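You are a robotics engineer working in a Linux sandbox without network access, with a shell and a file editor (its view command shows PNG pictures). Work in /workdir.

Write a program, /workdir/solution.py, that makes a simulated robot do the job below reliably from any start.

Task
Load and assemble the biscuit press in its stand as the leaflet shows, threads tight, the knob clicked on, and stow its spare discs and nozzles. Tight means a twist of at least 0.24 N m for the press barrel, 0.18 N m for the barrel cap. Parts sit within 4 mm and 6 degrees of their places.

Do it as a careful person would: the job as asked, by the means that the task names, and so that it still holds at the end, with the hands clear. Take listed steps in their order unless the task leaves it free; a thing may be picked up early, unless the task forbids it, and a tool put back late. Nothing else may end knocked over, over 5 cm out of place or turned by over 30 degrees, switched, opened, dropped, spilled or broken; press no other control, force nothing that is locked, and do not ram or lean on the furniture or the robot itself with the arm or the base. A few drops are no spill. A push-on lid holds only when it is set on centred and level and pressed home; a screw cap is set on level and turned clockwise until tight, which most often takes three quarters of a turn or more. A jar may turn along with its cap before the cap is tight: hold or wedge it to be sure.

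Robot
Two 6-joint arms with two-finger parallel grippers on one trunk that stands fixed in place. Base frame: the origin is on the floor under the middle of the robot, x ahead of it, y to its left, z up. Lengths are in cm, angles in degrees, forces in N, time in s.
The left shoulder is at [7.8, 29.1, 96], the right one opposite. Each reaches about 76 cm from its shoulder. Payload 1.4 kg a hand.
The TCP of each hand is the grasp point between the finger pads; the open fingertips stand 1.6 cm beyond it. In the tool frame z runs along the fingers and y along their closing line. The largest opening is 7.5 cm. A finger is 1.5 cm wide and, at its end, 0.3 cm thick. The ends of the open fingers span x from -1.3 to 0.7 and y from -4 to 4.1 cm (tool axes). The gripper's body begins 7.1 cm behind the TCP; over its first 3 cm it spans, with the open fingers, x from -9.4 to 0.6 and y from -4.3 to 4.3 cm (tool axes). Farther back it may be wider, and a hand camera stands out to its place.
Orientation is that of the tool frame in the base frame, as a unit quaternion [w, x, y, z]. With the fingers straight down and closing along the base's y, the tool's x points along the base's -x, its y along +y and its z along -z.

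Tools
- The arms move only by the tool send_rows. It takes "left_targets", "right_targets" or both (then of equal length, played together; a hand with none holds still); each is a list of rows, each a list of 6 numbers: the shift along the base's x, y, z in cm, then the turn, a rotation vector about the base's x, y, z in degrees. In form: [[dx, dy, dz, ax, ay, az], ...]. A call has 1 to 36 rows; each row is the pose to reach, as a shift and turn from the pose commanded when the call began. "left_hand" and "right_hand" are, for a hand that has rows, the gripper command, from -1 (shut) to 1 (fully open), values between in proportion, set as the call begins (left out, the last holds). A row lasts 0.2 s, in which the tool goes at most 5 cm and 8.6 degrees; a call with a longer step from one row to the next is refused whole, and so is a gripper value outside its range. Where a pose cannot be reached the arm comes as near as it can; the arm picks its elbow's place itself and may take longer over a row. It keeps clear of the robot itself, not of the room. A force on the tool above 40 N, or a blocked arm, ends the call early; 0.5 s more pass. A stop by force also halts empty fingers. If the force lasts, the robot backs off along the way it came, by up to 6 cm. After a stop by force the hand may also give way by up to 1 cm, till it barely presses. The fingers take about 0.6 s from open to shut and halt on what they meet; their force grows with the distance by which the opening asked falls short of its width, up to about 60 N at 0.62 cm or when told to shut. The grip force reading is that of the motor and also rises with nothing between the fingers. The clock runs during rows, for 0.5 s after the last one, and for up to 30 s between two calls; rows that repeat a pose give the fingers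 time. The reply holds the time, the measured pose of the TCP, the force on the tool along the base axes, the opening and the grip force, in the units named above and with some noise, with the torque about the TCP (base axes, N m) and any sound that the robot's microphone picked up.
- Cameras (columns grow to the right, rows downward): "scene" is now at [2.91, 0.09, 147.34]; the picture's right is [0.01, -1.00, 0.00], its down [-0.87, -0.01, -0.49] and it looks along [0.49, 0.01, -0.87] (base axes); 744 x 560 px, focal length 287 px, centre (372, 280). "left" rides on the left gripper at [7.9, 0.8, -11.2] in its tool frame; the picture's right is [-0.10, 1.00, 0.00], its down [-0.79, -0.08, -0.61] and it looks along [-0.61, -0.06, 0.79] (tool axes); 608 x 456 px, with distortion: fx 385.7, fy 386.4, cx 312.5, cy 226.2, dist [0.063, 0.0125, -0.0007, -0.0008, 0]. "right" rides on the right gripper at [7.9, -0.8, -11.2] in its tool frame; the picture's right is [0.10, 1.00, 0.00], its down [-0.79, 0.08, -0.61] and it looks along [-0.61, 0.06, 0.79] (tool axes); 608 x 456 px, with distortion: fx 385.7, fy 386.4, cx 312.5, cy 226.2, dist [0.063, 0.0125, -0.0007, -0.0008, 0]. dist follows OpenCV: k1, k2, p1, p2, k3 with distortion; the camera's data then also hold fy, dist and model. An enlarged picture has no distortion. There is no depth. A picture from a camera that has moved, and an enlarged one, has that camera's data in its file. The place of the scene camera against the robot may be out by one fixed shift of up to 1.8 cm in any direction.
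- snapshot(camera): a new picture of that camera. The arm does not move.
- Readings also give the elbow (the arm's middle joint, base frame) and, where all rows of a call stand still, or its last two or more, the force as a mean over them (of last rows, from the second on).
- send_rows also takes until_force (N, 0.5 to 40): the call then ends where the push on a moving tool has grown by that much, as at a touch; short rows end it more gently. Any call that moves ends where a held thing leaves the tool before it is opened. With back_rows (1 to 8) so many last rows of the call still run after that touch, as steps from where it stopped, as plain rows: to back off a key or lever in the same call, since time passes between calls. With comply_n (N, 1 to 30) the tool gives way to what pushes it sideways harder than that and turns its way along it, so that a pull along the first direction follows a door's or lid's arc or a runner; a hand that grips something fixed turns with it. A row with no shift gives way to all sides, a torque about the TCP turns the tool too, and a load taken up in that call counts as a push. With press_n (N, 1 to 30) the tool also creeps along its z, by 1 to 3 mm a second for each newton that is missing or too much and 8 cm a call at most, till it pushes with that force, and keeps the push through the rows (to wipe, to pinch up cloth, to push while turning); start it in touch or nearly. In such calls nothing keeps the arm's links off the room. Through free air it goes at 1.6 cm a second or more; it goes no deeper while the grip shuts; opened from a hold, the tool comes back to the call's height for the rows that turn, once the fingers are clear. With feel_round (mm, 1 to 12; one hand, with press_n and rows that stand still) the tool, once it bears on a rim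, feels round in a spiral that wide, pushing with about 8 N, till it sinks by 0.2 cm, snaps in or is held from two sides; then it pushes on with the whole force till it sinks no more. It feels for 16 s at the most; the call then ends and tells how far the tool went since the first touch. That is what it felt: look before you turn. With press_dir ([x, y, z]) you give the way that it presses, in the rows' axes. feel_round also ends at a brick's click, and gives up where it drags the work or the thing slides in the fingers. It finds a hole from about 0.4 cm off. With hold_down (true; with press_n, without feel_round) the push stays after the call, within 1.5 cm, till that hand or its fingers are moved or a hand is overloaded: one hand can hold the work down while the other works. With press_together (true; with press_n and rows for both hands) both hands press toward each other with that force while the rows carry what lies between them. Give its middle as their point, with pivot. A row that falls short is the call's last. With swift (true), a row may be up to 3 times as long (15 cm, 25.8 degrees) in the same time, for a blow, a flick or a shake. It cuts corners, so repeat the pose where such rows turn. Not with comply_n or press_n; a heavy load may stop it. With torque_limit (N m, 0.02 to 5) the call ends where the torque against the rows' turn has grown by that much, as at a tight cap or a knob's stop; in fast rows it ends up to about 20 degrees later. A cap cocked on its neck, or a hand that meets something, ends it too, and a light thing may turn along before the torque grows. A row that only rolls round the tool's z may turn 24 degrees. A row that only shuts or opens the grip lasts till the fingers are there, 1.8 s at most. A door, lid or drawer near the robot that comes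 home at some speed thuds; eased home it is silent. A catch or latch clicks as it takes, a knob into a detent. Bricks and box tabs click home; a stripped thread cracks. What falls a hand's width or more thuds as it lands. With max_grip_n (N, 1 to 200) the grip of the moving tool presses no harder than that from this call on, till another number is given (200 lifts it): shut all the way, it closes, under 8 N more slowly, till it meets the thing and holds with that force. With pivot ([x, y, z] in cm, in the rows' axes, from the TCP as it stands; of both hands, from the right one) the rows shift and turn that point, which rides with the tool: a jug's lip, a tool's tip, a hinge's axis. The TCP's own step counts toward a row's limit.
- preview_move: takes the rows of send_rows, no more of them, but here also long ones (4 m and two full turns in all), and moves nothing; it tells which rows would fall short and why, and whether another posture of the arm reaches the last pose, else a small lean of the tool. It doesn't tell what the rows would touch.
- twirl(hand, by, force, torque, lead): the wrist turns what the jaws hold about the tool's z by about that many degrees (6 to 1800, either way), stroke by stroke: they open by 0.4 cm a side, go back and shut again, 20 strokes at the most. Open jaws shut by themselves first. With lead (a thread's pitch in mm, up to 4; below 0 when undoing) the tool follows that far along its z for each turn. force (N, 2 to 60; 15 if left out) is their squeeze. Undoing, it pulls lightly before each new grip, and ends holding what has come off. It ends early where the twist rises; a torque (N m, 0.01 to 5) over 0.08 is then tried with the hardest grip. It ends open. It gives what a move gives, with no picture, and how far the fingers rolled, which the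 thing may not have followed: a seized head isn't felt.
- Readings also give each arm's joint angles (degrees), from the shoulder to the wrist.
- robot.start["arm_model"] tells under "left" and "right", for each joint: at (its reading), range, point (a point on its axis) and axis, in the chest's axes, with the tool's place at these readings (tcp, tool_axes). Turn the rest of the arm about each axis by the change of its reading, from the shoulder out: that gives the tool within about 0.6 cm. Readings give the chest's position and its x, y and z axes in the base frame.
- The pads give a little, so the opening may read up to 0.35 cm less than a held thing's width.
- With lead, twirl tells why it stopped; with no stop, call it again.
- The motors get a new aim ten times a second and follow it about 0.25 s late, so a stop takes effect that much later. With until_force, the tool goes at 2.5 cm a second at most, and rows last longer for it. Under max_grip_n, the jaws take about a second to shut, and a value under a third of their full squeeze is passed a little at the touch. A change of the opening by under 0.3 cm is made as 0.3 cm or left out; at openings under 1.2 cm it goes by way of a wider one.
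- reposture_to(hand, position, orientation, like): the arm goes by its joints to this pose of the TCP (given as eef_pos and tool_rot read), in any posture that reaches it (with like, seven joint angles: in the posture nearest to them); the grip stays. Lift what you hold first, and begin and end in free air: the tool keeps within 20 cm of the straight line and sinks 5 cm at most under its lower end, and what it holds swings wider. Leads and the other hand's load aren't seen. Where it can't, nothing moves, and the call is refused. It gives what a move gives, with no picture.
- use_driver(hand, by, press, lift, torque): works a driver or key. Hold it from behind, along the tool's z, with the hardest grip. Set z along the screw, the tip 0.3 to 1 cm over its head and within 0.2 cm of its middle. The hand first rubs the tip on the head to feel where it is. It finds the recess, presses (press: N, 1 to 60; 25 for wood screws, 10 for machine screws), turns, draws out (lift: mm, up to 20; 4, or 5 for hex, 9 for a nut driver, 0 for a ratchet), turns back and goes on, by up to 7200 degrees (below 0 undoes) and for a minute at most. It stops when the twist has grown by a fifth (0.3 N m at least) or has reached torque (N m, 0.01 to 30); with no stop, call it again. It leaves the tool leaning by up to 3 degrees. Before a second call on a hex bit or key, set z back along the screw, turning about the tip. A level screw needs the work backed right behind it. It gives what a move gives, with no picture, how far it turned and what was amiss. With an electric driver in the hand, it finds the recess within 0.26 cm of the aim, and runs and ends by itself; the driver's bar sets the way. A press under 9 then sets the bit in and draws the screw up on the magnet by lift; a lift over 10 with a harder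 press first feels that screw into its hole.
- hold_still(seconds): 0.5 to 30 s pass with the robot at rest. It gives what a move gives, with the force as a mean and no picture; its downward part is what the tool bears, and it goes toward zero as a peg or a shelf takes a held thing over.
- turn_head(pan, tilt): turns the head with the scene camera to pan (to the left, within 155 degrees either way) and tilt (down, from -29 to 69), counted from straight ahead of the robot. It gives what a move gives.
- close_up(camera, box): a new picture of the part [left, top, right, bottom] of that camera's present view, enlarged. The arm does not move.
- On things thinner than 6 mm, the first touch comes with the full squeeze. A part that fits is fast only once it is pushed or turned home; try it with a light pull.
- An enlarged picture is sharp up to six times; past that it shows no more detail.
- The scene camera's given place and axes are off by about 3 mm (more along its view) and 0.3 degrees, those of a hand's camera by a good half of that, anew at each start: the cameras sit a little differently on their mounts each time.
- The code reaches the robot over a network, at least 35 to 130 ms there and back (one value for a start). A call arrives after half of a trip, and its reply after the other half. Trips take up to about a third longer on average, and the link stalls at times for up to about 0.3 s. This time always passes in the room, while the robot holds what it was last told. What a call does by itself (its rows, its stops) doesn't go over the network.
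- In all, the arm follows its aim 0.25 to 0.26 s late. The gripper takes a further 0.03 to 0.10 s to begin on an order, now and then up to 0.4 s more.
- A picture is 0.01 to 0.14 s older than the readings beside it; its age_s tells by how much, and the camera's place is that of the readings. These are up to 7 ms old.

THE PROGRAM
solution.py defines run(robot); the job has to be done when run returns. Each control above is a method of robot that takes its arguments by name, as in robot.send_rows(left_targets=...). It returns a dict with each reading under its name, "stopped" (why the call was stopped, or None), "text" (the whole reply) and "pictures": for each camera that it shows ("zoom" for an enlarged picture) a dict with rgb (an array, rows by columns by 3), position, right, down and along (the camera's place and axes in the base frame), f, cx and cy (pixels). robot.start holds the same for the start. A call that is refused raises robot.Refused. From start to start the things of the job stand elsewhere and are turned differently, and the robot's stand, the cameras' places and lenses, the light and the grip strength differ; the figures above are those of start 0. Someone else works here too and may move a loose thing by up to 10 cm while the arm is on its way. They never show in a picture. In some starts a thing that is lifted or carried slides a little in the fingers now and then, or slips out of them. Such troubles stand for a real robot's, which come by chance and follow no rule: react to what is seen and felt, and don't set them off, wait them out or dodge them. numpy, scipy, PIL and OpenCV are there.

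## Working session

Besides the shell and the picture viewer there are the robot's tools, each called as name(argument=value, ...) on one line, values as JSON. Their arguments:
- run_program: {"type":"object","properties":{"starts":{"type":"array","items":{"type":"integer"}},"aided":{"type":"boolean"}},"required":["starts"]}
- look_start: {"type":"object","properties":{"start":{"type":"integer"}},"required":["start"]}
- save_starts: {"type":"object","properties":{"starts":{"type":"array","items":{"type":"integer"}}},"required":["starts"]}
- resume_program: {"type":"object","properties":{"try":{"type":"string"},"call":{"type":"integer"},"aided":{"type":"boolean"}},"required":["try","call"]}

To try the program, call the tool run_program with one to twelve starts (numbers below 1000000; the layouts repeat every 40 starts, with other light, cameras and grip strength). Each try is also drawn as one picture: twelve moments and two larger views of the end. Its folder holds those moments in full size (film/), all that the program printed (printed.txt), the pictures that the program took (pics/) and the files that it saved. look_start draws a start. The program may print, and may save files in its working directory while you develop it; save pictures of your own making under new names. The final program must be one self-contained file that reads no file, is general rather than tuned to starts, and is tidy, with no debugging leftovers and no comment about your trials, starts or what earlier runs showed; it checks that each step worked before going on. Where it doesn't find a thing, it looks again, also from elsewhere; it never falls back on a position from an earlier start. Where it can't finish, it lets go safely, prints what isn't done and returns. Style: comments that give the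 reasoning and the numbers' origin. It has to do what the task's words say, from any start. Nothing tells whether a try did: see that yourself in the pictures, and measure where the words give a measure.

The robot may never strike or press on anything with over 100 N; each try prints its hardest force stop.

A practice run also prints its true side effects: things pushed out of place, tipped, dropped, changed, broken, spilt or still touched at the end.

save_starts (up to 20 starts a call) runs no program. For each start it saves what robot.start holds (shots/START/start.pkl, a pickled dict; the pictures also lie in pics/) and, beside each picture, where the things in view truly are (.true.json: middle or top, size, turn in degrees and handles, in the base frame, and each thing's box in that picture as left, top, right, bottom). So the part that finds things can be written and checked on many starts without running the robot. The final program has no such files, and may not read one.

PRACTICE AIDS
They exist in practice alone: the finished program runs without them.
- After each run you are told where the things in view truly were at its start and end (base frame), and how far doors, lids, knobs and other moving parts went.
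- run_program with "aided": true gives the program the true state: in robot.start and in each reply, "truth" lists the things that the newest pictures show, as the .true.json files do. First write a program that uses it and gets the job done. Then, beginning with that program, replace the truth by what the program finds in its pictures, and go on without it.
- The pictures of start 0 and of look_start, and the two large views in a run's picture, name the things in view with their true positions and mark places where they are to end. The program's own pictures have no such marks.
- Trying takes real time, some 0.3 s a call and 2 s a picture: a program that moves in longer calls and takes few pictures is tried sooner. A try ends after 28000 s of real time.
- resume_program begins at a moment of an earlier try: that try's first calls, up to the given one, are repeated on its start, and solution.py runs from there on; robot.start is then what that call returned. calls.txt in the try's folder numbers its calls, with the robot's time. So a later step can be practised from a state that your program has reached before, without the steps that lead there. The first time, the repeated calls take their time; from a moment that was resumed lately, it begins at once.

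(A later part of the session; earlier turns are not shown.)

run_program(starts=[9])

```text
start 9: the program ran to its end; ended at 102 s after 350 calls; force stops 0; side effects: none; picture: runs/007_start9/film.png
truly, at the start (base frame, cm): press stand middle [44.6, -1.9, 74.9], turned -80.0 degrees; six-sided end ring middle [29.5, 21.8, 73.8], turned 70.0 degrees; pattern disc middle [42.0, -18.1, 75.4], turned -87.0 degrees; pattern disc middle [44.4, -25.3, 76.4], turned -87.0 degrees; pattern disc middle [40.1, -25.5, 76.4], turned -87.0 degrees; chilled dough roll middle [29.1, 10.0, 75.9], turned 93.0 degrees; plunger middle [47.8, 24.3, 77.6], turned 13.0 degrees; piping nozzle middle [30.6, -7.6, 74.9], turned -70.0 degrees; piping nozzle middle [25.8, -15.2, 74.9], turned 140.0 degrees; press barrel middle [40.6, 19.6, 75.3], turned 91.0 degrees; barrel cap middle [31.3, 34.1, 73.7], turned 106.0 degrees; plunger knob middle [33.6, 0.5, 74.4], turned -49.0 degrees; saucer middle [29.1, 10.0, 73.6], turned 93.0 degrees; drying block middle [42.2, -21.9, 74.4], turned -87.0 degrees; pineapple biscuit middle [33.2, 48.6, 74.5], turned 170.0 degrees; pineapple biscuit middle [27.3, 48.6, 74.5], turned -70.0 degrees
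truly, at the end (base frame, cm): press stand middle [44.6, -1.9, 74.9], turned -80.0 degrees; six-sided end ring middle [29.5, 21.8, 73.8], turned 70.0 degrees; pattern disc middle [42.0, -18.1, 75.4], turned -87.0 degrees; pattern disc middle [44.4, -25.3, 76.4], turned -87.0 degrees; pattern disc middle [40.1, -25.5, 76.4], turned -87.0 degrees; chilled dough roll middle [29.1, 10.0, 75.9], turned 93.0 degrees; plunger middle [47.8, 24.3, 77.6], turned 13.0 degrees; piping nozzle middle [30.6, -7.6, 74.9], turned -70.0 degrees; piping nozzle middle [25.8, -15.2, 74.9], turned 140.0 degrees; press barrel middle [40.6, 19.6, 75.3], turned 91.0 degrees; barrel cap middle [31.3, 34.1, 73.7], turned 106.0 degrees; plunger knob middle [33.6, 0.5, 74.4], turned -49.0 degrees; pineapple biscuit middle [33.2, 48.6, 74.5], turned 170.0 degrees; pineapple biscuit middle [27.3, 48.6, 74.5], turned -70.0 degrees; saucer middle [29.1, 10.0, 73.6], turned 93.0 degrees; pineapple biscuit middle [33.2, 54.5, 74.5], turned 130.0 degrees
 [39.79 31.76 74.41] [ -3.3  39.6 108.7  28.3  88.4  -3.8] [-1.6, -1.9, 10.9] [0.0, 0.06, -0.01] None
up5 [39.02 31.72 76.28] [ -3.3  36.7 108.6  32.8  88.4  -3.8] [1.5, -0.8, -1.4] [0.01, -0.08, 0.01] None
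down3 [39.5  31.81 75.1 ] [ -3.4  38.5 108.7  30.   88.4  -3.8] [-0.6, -0.4, 1.4] [-0.02, 0.06, 0.01] None
press [39.59 31.84 74.39] [ -3.4  39.7 108.7  28.7  88.4  -3.8] [-1.8, -2.6, 12.2] [0.06, 0.05, 0.03] None
t: 82.3
left_eef_pos: [39.59, 31.84, 74.39]
left_tool_rot: [0.026, 0.004, 1.0, -0.012]
left_contact_force: [-1.8, -2.6, 12.2]
left_mean force: [-1.75, -1.03, 10.13]
left_moment: [0.06, 0.05, 0.03]
left_opening: 0.0
left_finger_force: 39.2
left_joint angles: [-3.4, 39.7, 0.0, 108.7, 28.7, 88.4, -3.8]
left_elbow: [24.8, 31.1, 116.31]
right_eef_pos: [23.37, -47.5, 101.95]
right_tool_rot: [0.03, 0.385, 0.922, -0.013]
right_contact_force: [1.8, -0.6, 0.5]
right_mean force: [0.98, -0.68, 0.61]
right_moment: [0.06, -0.01, -0.05]
right_opening: 7.5
right_finger_force: 0.0
right_joint angles: [-45.2, 1.1, 0.0, 94.0, 81.1, 90.0, 0.1]
right_elbow: [7.81, -31.8, 122.42]
left joints allow a turn about the tool's z of: [120.0, -120.0]
chest position: [-0.02, -0.02, 96.01]
chest axes: [[1.0, 0.0, 0.0002], [0.0, 1.0, 0.0002], [-0.0002, -0.0002, 1.0]]
head pan, tilt: [7.4, 63.8]
hold [39.59 31.84 74.39] [ -3.5  39.7 108.7  28.8  88.4  -3.8] [-2.1, -1.2, 12.5] [0.05, 0.08, 0.02] None
up5 [38.75 31.8  76.14] [ -3.5  37.  108.5  33.2  88.3  -3.8] [0.4, -0.5, -1.9] [-0.03, -0.05, 0.04] None
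[ 11.3   21.95 131.35  26.62  83.39  90.68] every row is in reach ['stopped', 'text', 'every row is in reach', 'pictures']
[-14.58   9.11 137.5   37.86  84.28  51.89] every row is in reach ['stopped', 'text', 'every row is in reach', 'pictures']
[ 53.44  -7.76 151.44  43.74  97.21 -43.95] left hand would fall short: row 1 (row 1: the arm would meet the robot's body; short by 5.8 cm and 30.0 degrees; no clear posture reaches the last pose from here) ['stopped', 'text', 'left hand would fall short', 'pictures']
[ -19.84    7.61  145.48   36.39   48.12 -104.05] every row is in reach ['stopped', 'text', 'every row is in reach', 'pictures']
[ 24.86 -35.53 151.81  56.84 104.46  64.23] left hand would fall short: row 1 (row 1: the arm would meet the robot's body; short by 1.9 cm and 5.0 degrees; no clear posture reaches the last pose from here; it does with the tool turned by [-20.0, 23.0, 0.0] degrees about the base axes) ['stopped', 'text', 'left hand would fall short', 'pictures']
```

```bash
cd /workdir; ls -R . | grep -v png | grep -v json | head -100; wc -l src/* dev/*.py
```

```text
.:
dev
pics
runs
shots
solution.py
src
start0
view

./dev:
an1.py
an2.pkl
an2.py
an3.py
an4.pkl
an4.py
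an5.py
an6.py
base0.py
exp1.py
exp2.py
exp3.py
kin0.py
lib.py
models0.py
mont.py

./pics:

./runs:
003_start1
004_start0
005_start9
006_start9
007_start9

./runs/003_start1:
pics

./runs/003_start1/pics:

./runs/004_start0:
calls.txt
film
pics
printed.txt
solution.py

./runs/004_start0/film:

./runs/004_start0/pics:

./runs/005_start9:
calls.txt
film
pics
printed.txt
solution.py

./runs/005_start9/film:

./runs/005_start9/pics:

./runs/006_start9:
calls.txt
film
log.pkl
pics
printed.txt
solution.py

./runs/006_start9/film:

./runs/006_start9/pics:

./runs/007_start9:
calls.txt
film
log.pkl
pics
prev.pkl
printed.txt
solution.py

./runs/007_start9/film:

./runs/007_start9/pics:

./shots:
0
1
10
11
12
13
14
15
16
   77 src/a_geometry.py
  109 src/b_shapes.py
  276 src/c_vision.py
   14 dev/an1.py
   15 dev/an2.py
    6 dev/an3.py
   15 dev/an4.py
   26 dev/an5.py
   19 dev/an6.py
   54 dev/base0.py
   34 dev/exp1.py
   59 dev/exp2.py
   37 dev/exp3.py
   18 dev/kin0.py
   73 dev/lib.py
   50 dev/models0.py
   14 dev/mont.py
  896 total
```

```bash
cd /workdir; cat src/a_geometry.py src/b_shapes.py
```

```text
import cv2
import numpy as np
from scipy.linalg import block_diag
from scipy.optimize import least_squares
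from scipy.spatial import ConvexHull
from scipy.spatial.transform import Rotation

# ---------------------------------------------------------------------------
# Geometry. Lengths are in cm and angles in degrees; a pose is a 4 x 4 matrix.
# ---------------------------------------------------------------------------

X, Y, Z = np.eye(3)
norm = np.linalg.norm


def unit(v):
    return v / (norm(v, axis=-1, keepdims=True) + 1e-12)


def rot(vector):
    return Rotation.from_rotvec(np.radians(vector)).as_matrix()


def rotvec(R):
    return np.degrees(Rotation.from_matrix(R[:3, :3]).as_rotvec())


def pose(p=(0, 0, 0), R=None):
    T = np.eye(4)
    T[:3, 3] = p
    if R is not None:
        T[:3, :3] = R
    return T


def upright(p, yaw=0.0):
    return pose(p, rot(Z * yaw))


def inv(T):
    return pose(-T[:3, :3].T @ T[:3, 3], T[:3, :3].T)


def apply(T, points):
    return np.asarray(points, float) @ T[:3, :3].T + T[:3, 3]


def nudged(T, step):
    """T shifted by step[:3] and turned about its own origin by the rotation vector step[3:]."""
    return pose(T[:3, 3] + step[:3], rot(step[3:]) @ T[:3, :3])


def step_between(A, B):
    """The step that nudges pose A into pose B."""
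    return np.r_[B[:3, 3] - A[:3, 3], rotvec(B[:3, :3] @ A[:3, :3].T)]


def lifted(T, height):
    return nudged(T, np.r_[Z * height, 0, 0, 0])


def heading(v):
    return np.degrees(np.arctan2(v[1], v[0]))


def angle(a, b):
    return np.degrees(np.arccos(np.clip(unit(a) @ unit(b), -1, 1)))


def swing(a, b):
    """The least rotation that takes direction a to direction b."""
    return rot(unit(np.cross(a, b)) * angle(a, b))


def wrap(degrees, period=360.0):
    return (degrees + period / 2) % period - period / 2


# ---------------------------------------------------------------------------
# Shapes. A part is a list of solids; a solid is a convex body, perhaps with a
# convex bore through it, and knows the edges that a camera can see of it.
# ---------------------------------------------------------------------------


class Solid:
    def __init__(self, material, planes, corners, bore=None):
        self.material, self.planes, self.corners, self.bore = material, planes, corners, bore
        self.lines, self.circles, self.flanks = [], [], []

    def hit(self, origin, rays):
        """Distance along each ray to this solid (inf for a miss) and the face's normal there."""
        enter, leave, face, _ = ray_span(self.planes, origin, rays)
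        normal = self.planes[face, :3]
        if self.bore is not None:
            bore_in, bore_out, _, wall = ray_span(self.bore, origin, rays)
            inside = (bore_in < enter) & (enter < bore_out)
            enter = np.where(inside, bore_out, enter)
            normal = np.where(inside[:, None], -self.bore[wall, :3], normal)
        return np.where((enter < leave) & (enter > 0), enter, np.inf), normal


def ray_span(planes, origin, rays):
    """Where rays enter and leave the convex body {x: n.x <= d}, and through which planes."""
    slope = rays @ planes[:, :3].T + 1e-12
    reach = (planes[:, 3] - planes[:, :3] @ origin) / slope
    enter, leave = np.where(slope < 0, reach, -1e9), np.where(slope > 0, reach, 1e9)
    return enter.max(1), leave.min(1), enter.argmax(1), leave.argmin(1)


def block(material, centre, size):
    centre, half = np.array(centre, float), np.array(size) / 2
    signs = np.array([(i, j, k) for i in (-1, 1) for j in (-1, 1) for k in (-1, 1)])
    planes = np.array([[*(s * a), s * a @ centre + a @ half] for a in np.eye(3) for s in (-1, 1)])
    solid = Solid(material, planes, centre + signs * half)
    solid.lines = [(solid.corners[i], solid.corners[j]) for i in range(8) for j in range(i)
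                   if np.abs(signs[i] - signs[j]).sum() == 2]
    return solid


def ring_points(radius, z, count, at=(0, 0), phase=0.0):
    a = np.radians(phase + np.arange(count) * 360 / count)
    return np.c_[at[0] + radius * np.cos(a), at[1] + radius * np.sin(a), np.full(count, float(z))]


def turned(material, z0, z1, r0, r1=None, bore=0.0, at=(0, 0), sides=0, bore_sides=0, edges="bft"):
    """A cylinder or cone about z or, with sides, a prism with r0 from its axis to a flat.
    edges names those worth fitting: b(ottom), f(lank), t(op)."""
    r1 = r0 if r1 is None else r1

    def walls(flats, low, high, scale):
        """Round walls are 24-sided ones that lie just within the solid, so they hide none of its edges."""
        scale = 1 if flats else scale
        n = ring_points(1, scale * (low - high) / (z1 - z0), flats or 24)
        return np.c_[n, scale * low + n[:, :2] @ at + n[:, 2] * z0] / norm(n[0])

    def corners(count, radius, z):
        return ring_points(radius / np.cos(np.pi / count), z, count, at, 180 / count)

    count = sides or 24
    planes = np.vstack([walls(sides, r0, r1, 0.99), [[0, 0, 1, z1], [0, 0, -1, -z0]]])
    solid = Solid(material, planes, np.vstack([corners(count, r0, z0), corners(count, r1, z1)]),
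                  walls(bore_sides, bore, bore, 1) if bore else None)
    for key, z, outer in (("b", z0, r0), ("t", z1, r1)):
        for radius, flats in ((outer, sides), (bore, bore_sides)):
            if key in edges and flats and radius:
                points = corners(flats, radius, z)
                solid.lines += list(zip(points, np.roll(points, 1, 0)))
            elif key in edges and radius:
                solid.circles.append((np.array([*at, z]), radius))
    if "f" in edges and sides:
        solid.lines += list(zip(corners(sides, r0, z0), corners(sides, r1, z1)))
    elif "f" in edges:
        solid.flanks.append((np.array([*at, z0]), r0, z1 - z0, r1))
    return solid


def hull(material, points):
    points = np.array(points, float)
    equations = np.unique(ConvexHull(points).equations.round(6), axis=0)
    return Solid(material, equations * [1, 1, 1, -1], points)


def edge_samples(solids, eye, spacing):
    """Points along all edges and outlines as seen from eye (in the part's frame), their tangents,
    and whether each lies on a smooth flank."""
    points, tangents, smooth = [], [], []
    for solid in solids:
        lines = [(a, b, False) for a, b in solid.lines]
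        for foot, r0, height, r1 in solid.flanks:
            to_eye = eye - foot
            cosine = (r0 + (r1 - r0) * to_eye[2] / height) / norm(to_eye[:2])
            for side in (-1, 1) if abs(cosine) < 1 else ():
                out = rot(Z * (heading(to_eye) + side * np.degrees(np.arccos(cosine)))) @ X
                lines.append((foot + r0 * out, foot + r1 * out + height * Z, True))
        for a, b, flank in lines:
            count = int(norm(b - a) / spacing + 0.5)
            points.append(a + np.outer((np.arange(count) + 0.5) / max(count, 1), b - a))
            tangents.append(np.tile(unit(b - a), (count, 1)))
            smooth += [flank] * count
        for centre, radius in solid.circles:
            out = ring_points(1, 0, max(16, int(2 * np.pi * radius / spacing)))
            points.append(centre + radius * out)
            tangents.append(np.cross(Z, out))
            smooth += [False] * len(out)
    return np.vstack(points), np.vstack(tangents), np.array(smooth)
```

```bash
cd /workdir; cat src/c_vision.py
```

```text
# ---------------------------------------------------------------------------
# Vision. A part's model is projected into a picture and moved until its edges
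# lie on edges of the picture that have the right colours on both sides.
# ---------------------------------------------------------------------------

# Hue as (log R/G, log B/G) less that of the table top, which takes out the
# light's and the camera's cast; then the spread along that hue and across it.
HUES = {
    "table": ((0.0, 0.0), 0.06, 0.06),
    "wood": ((0.48, -0.38), 0.19, 0.09),
    "grey": ((0.16, 0.08), 0.08, 0.07),
    "white": ((0.20, 0.04), 0.09, 0.07),
    "glass": ((0.12, 0.08), 0.07, 0.06),
    "steel": ((0.06, 0.02), 0.16, 0.12),
    "teal": ((-0.75, 0.08), 0.33, 0.13),
    "red": ((1.25, 0.05), 0.36, 0.17),
    "yellow": ((0.33, -0.85), 0.27, 0.12),
    "blue": ((-0.30, 0.62), 0.27, 0.17),
}
TABLE_HUE = np.array([-0.15, -0.07])    # the table top under neutral light


class Picture:
    def __init__(self, shot, table_hue=TABLE_HUE):
        self.pose = pose(shot["position"], Rotation.from_matrix(
            np.array([shot["right"], shot["down"], shot["along"]]).T).as_matrix())
        self.focal = np.array([shot["f"], shot.get("fy", shot["f"])])
        self.centre = np.array([shot["cx"], shot["cy"]]) - 0.5     # pixel indices count from its middle
        self.dist = np.array(shot.get("dist", np.zeros(5)), float)
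        self.rgb = cv2.GaussianBlur(np.asarray(shot["rgb"], np.float32), (0, 0), 0.8)
        self.size = np.array(self.rgb.shape[1::-1])
        logs = np.log(self.rgb + 6)
        hue = logs[..., [0, 2]] - logs[..., [1]]
        self.table_hue, self.table_light = self.balance(hue, logs[..., 1], table_hue)
        self.hue, self.light = hue - self.table_hue, logs[..., 1] - self.table_light
        self.maps = {}

    @staticmethod
    def balance(hue, light, guess):
        """The commonest pale green near the guess is the table top."""
        bright = light[::4, ::4] > np.percentile(light[::4, ::4], 90) - 0.8
        hue, light = hue[::4, ::4][bright], light[::4, ::4][bright]
        for width in (0.09, 0.07, 0.05, 0.05, 0.04, 0.04):
            weight = np.exp(-0.5 * ((hue - guess) ** 2).sum(1) / width ** 2) + 1e-9
            guess = weight @ hue / weight.sum()
        return guess.astype(np.float32), float(weight @ light / weight.sum())

    def likeness(self, material):
        """How well each pixel's colour suits a material, from 0 to 1."""
        if material not in self.maps:
            if material == "black":
                like = np.clip((-0.3 - self.light) / 0.3, 0, 1) * (norm(self.hue - (0.17, 0.07), axis=2) < 0.25)
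            else:
                mean, along, across = HUES[material]
                a = unit(np.array(mean) + 1e-6)
                off = (self.hue - np.float32(mean)) @ np.float32([a / along, [a[1] / across, -a[0] / across]]).T
                like = np.exp(-0.125 * (off ** 2).sum(2) ** 2 / 2)
                if material in ("grey", "white", "glass"):
                    like *= np.clip((self.light + 0.9) / 0.3, 0, 1)
            self.maps[material] = like.astype(np.float32)
        return self.maps[material]

    def project(self, points):
        """Pixels of points given in the camera's frame."""
        x, y = (points[..., :2] / np.maximum(points[..., 2:], 0.5)).T
        k1, k2, p1, p2, k3 = self.dist
        r2 = np.minimum(x * x + y * y, 2)
        scale = 1 + r2 * (k1 + r2 * (k2 + r2 * k3))
        return np.array([x * scale + 2 * p1 * x * y + p2 * (r2 + 2 * x * x),
                         y * scale + 2 * p2 * x * y + p1 * (r2 + 2 * y * y)]).T * self.focal + self.centre

    def pixel(self, point):
        return self.project(apply(inv(self.pose), point))

    def rays(self, pixels):
        """Unit rays through pixels, in the camera's frame."""
        flat = (np.array(pixels, float).reshape(-1, 1, 2) - self.centre) / self.focal
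        flat = cv2.undistortPoints(flat, np.eye(3), self.dist)[:, 0]
        return unit(np.c_[flat, np.ones(len(flat))])

    def at_height(self, pixel, z):
        ray = self.pose[:3, :3] @ self.rays(pixel)[0]
        return self.pose[:3, 3] + ray * (z - self.pose[2, 3]) / ray[2]


def sample(image, pixels):
    pixels = np.ascontiguousarray(pixels, np.float32)
    return cv2.remap(image, pixels, None, cv2.INTER_LINEAR, borderMode=cv2.BORDER_REPLICATE)


def spread(shift, turn):
    """A pose's covariance from standard deviations of its shift (cm) and turn (degrees)."""
    return np.diag(np.r_[np.ones(3) * shift, np.ones(3) * turn] ** 2)


class Body:
    """A shape at a pose. Without a covariance it only hides other things; a
    held one rides with the camera, so the camera's error does not move it."""

    def __init__(self, solids, T, covariance=None, held=False):
        self.solids, self.pose, self.covariance, self.held = solids, T, covariance, held
        self.score, self.seen = 0.0, 0


def cast(bodies, placed, rays):
    """For rays from the camera: the distance, body, material and normal of the nearest hit."""
    depth, owner = np.full(len(rays), np.inf), np.full(len(rays), -1)
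    material, normal = np.full(len(rays), "", "U8"), np.zeros((len(rays), 3))
    for index, (body, T) in enumerate(zip(bodies, placed)):
        eye, local = inv(T)[:3, 3], rays @ T[:3, :3]
        for solid in body.solids:
            middle = solid.corners.mean(0)
            radius = norm(solid.corners - middle, axis=1).max()
            near = np.flatnonzero(((middle - eye) ** 2).sum() - (local @ (middle - eye)) ** 2 < radius ** 2)
            if len(near):
                distance, facing = solid.hit(eye, local[near])
                wins = distance < depth[near]
                near = near[wins]
                depth[near], owner[near], material[near] = distance[wins], index, solid.material
                normal[near] = facing[wins] @ T[:3, :3].T
    return depth, owner, material, normal


class Outline:
    """The visible edge points of one body, with the material on either side of each."""

    def __init__(self, picture, bodies, placed, index):
        T = placed[index]
        pixel_size = norm(T[:3, 3]) / picture.focal[0]
        points, tangents, smooth = edge_samples(bodies[index].solids, inv(T)[:3, 3], max(4 * pixel_size, 0.15))
        points, tangents = apply(T, points), tangents @ T[:3, :3].T
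        pixels = picture.project(points)
        keep = (points[:, 2] > 3) & (pixels > 5).all(1) & (pixels < picture.size - 6).all(1)
        points, tangents, smooth, pixels = points[keep], tangents[keep], smooth[keep], pixels[keep]
        across = unit(np.cross(points, tangents))
        normals = unit(picture.project(points + 0.01 * across) - pixels)
        along = unit(picture.project(points + 0.01 * tangents) - pixels)
        normals = unit(normals - along * (normals * along).sum(1, keepdims=True))

        # One ray to each point tells whether it is in sight; one to either side what borders on it.
        reach, offset = norm(points, axis=1), 1.6 / picture.focal[0]
        rays = unit(np.vstack([unit(points) + side * offset * across for side in (-1, 1, 0)]))
        depth, owner, material, facing = (a.reshape(3, len(points), *a.shape[1:]) for a in cast(bodies, placed, rays))
        in_sight = depth[2] > reach - 0.08
        covered = (depth[:2] < reach - np.where(owner[:2] == index, np.where(smooth, 2.0, 0.8), 0.15)).any(0)
        own = (owner[:2] == index) & (depth[:2] < reach + 0.8)
        crease = ((facing[0] * facing[1]).sum(1) < 0.8) | ~own.all(0) | (material[0] != material[1])
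        keep = in_sight & ~covered & own.any(0) & crease
        self.points, self.pixels, self.normals = points[keep], pixels[keep], normals[keep]
        self.material = material[:2, keep]
        # A mere change of shading is a weaker clue than a change of colour.
        self.weight = np.where(self.material[0] == self.material[1], 0.4, 1.0)

    def colour_match(self, picture, pixels):
        """How well the colours beside the given places (points x trials x 2) suit each edge point."""
        match = np.ones(pixels.shape[:2], np.float32)
        for first, second in set(zip(*self.material)):
            rows = (self.material[0] == first) & (self.material[1] == second)
            for side, this, other in ((-1, first, second), (1, second, first)):
                beside = pixels[rows] + 2.2 * side * self.normals[rows, None]
                if this:
                    match[rows] *= 0.15 + 0.85 * sample(picture.likeness(this), beside)
                elif other not in ("steel", "glass"):
                    match[rows] *= 1 - 0.7 * sample(picture.likeness(other), beside)
        return match

    def contrast(self, picture, pixels):
        """Strength (0 to 1) of the picture's edge across the outline at the given places."""
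        n = self.normals[:, None]
        t = n[..., ::-1] * (1, -1)
        step = sum(sample(picture.rgb, pixels + 0.7 * n + k * t) - sample(picture.rgb, pixels - 0.7 * n + k * t)
                   for k in (-1.5, 0, 1.5))
        return norm(step, axis=2) / (0.1 * sample(picture.rgb, pixels).mean(2) + 5)

    def candidates(self, picture, window):
        """Up to three edges of the picture along each point's normal: their offsets and merits."""
        offsets = np.arange(-window, window + 0.1, 0.5)
        pixels = self.pixels[:, None] + offsets[:, None] * self.normals[:, None]
        strength = self.contrast(picture, pixels)
        before, here, after = strength[:, :-2], strength[:, 1:-1], strength[:, 2:]
        merit = ((here > before) & (here >= after)) * here ** 2 / (1 + here ** 2) * self.colour_match(picture, pixels[:, 1:-1])
        exact = offsets[1:-1] + 0.25 * (before - after) / np.minimum(before - 2 * here + after, -1e-6)
        best = np.argsort(-merit, axis=1)[:, :3]
        return np.take_along_axis(exact, best, 1), np.take_along_axis(merit, best, 1)

    def best_shift(self, picture, radius):
        """The shift of the whole outline (pixels) at which it suits the picture best, and how well."""
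        shift = np.zeros(2)
        for span, pitch in ((radius, max(2.0, radius / 24)), (3, 1.0)):
            grid = np.arange(-span, span + 0.1, pitch)
            shifts = shift + np.stack(np.meshgrid(grid, grid), -1).reshape(-1, 2)
            pixels = self.pixels[:, None] + shifts
            strength = self.contrast(picture, pixels) ** 2
            merit = self.weight @ (strength / (1 + strength) * self.colour_match(picture, pixels))
            shift = shifts[np.argmax(merit)]
        return shift, merit.max() / self.weight.sum()

    def thinned(self, count):
        keep = np.linspace(0, len(self.points) - 1, min(count, len(self.points))).astype(int)
        self.points, self.pixels, self.normals = self.points[keep], self.pixels[keep], self.normals[keep]
        self.material, self.weight = self.material[:, keep], self.weight[keep]
        return self


def fit(picture, bodies, camera_covariance, search=0.0):
    """Most likely poses of the camera and of the bodies that have a covariance. Updates them in
    place and returns the camera's new covariance. search (cm) first slides the first body's
    outline that far about the picture."""
    free = [i for i, b in enumerate(bodies) if b.covariance is not None]
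    prior = np.linalg.inv(block_diag(camera_covariance, *[bodies[i].covariance for i in free]) + 1e-9 * np.eye(6 + 6 * len(free)))
    state, information = np.zeros(len(prior)), prior

    def poses():
        camera = nudged(picture.pose, state[:6])
        world = [nudged(b.pose, state[6 + 6 * free.index(i):][:6]) if i in free else b.pose for i, b in enumerate(bodies)]
        return camera, world, [inv(picture.pose if b.held else camera) @ T for b, T in zip(bodies, world)]

    def jacobian(outline, index, directions):
        """Pixels that each point moves along its direction for a unit change of the state."""
        camera, _, placed = poses()
        R = (picture.pose if bodies[index].held else camera)[:3, :3]
        P = outline.points
        pull = picture.focal[0] / P[:, 2:] * np.c_[directions, -(directions * P[:, :2]).sum(1) / P[:, 2]]
        J = np.zeros((len(P), len(state)))
        at = 6 + 6 * free.index(index)
        J[:, at:at + 6] = np.c_[pull @ R.T, np.radians(np.cross(P - placed[index][:3, 3], pull) @ R.T)]
        if not bodies[index].held:
            J[:, :6] = -np.c_[pull @ R.T, np.radians(np.cross(P, pull) @ R.T)]
        return J

    if search:
        for _ in range(2):
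            outline = Outline(picture, bodies, poses()[2], free[0]).thinned(160)
            if len(outline.points) < 8:
                break
            shift, _ = outline.best_shift(picture, search * picture.focal[0] / outline.points[:, 2].mean())
            J = np.array([jacobian(outline, free[0], np.tile(d, (len(outline.points), 1))).mean(0) for d in np.eye(2)])
            state += np.linalg.solve(prior + J.T @ J, J.T @ shift - prior @ state)
            search = min(search, 0.6)

    for window, widths in ((9, (4, 3, 2, 1.5)), (5, (2, 1.5, 1, 1)), (3, (1, 0.7, 0.7, 0.6))):
        placed = poses()[2]
        outlines = [(i, o) for i in free for o in [Outline(picture, bodies, placed, i)] if len(o.points)]
        for i in free:
            bodies[i].score, bodies[i].seen = 0.0, 0
        if not outlines:
            break
        J = np.vstack([jacobian(o, i, o.normals) for i, o in outlines])
        offsets, merits = (np.vstack(a) for a in zip(*[o.candidates(picture, window) for _, o in outlines]))
        weight = np.concatenate([o.weight for _, o in outlines])
        change = np.zeros(len(state))
        for width in widths:
            vote = merits * np.exp(-0.5 * ((offsets - (J @ change)[:, None]) / width) ** 2)
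            share = vote / (vote.sum(1, keepdims=True) + 0.15)
            trust = share.sum(1) * weight / max(width, 1.0) ** 2
            target = (share * offsets).sum(1) / (share.sum(1) + 1e-9)
            information = prior + J.T @ (J * trust[:, None])
            change = np.linalg.solve(information, J.T @ (trust * target) - prior @ state)
        state += change
        support = (merits * (np.abs(offsets - (J @ change)[:, None]) < 1.2)).max(1) * weight
        for i, o in outlines:
            count = len(o.points)
            bodies[i].score, bodies[i].seen = support[:count].sum() / o.weight.sum(), count
            support = support[count:]

    camera, world, _ = poses()
    covariance = np.linalg.inv(information)
    carry = camera @ inv(picture.pose)
    for i, body in enumerate(bodies):
        body.pose = carry @ world[i] if body.held else world[i]
    for k, i in enumerate(free):
        bodies[i].covariance = covariance[6 + 6 * k:, 6 + 6 * k:][:6, :6]
    picture.pose = camera
    return covariance[:6, :6]
```

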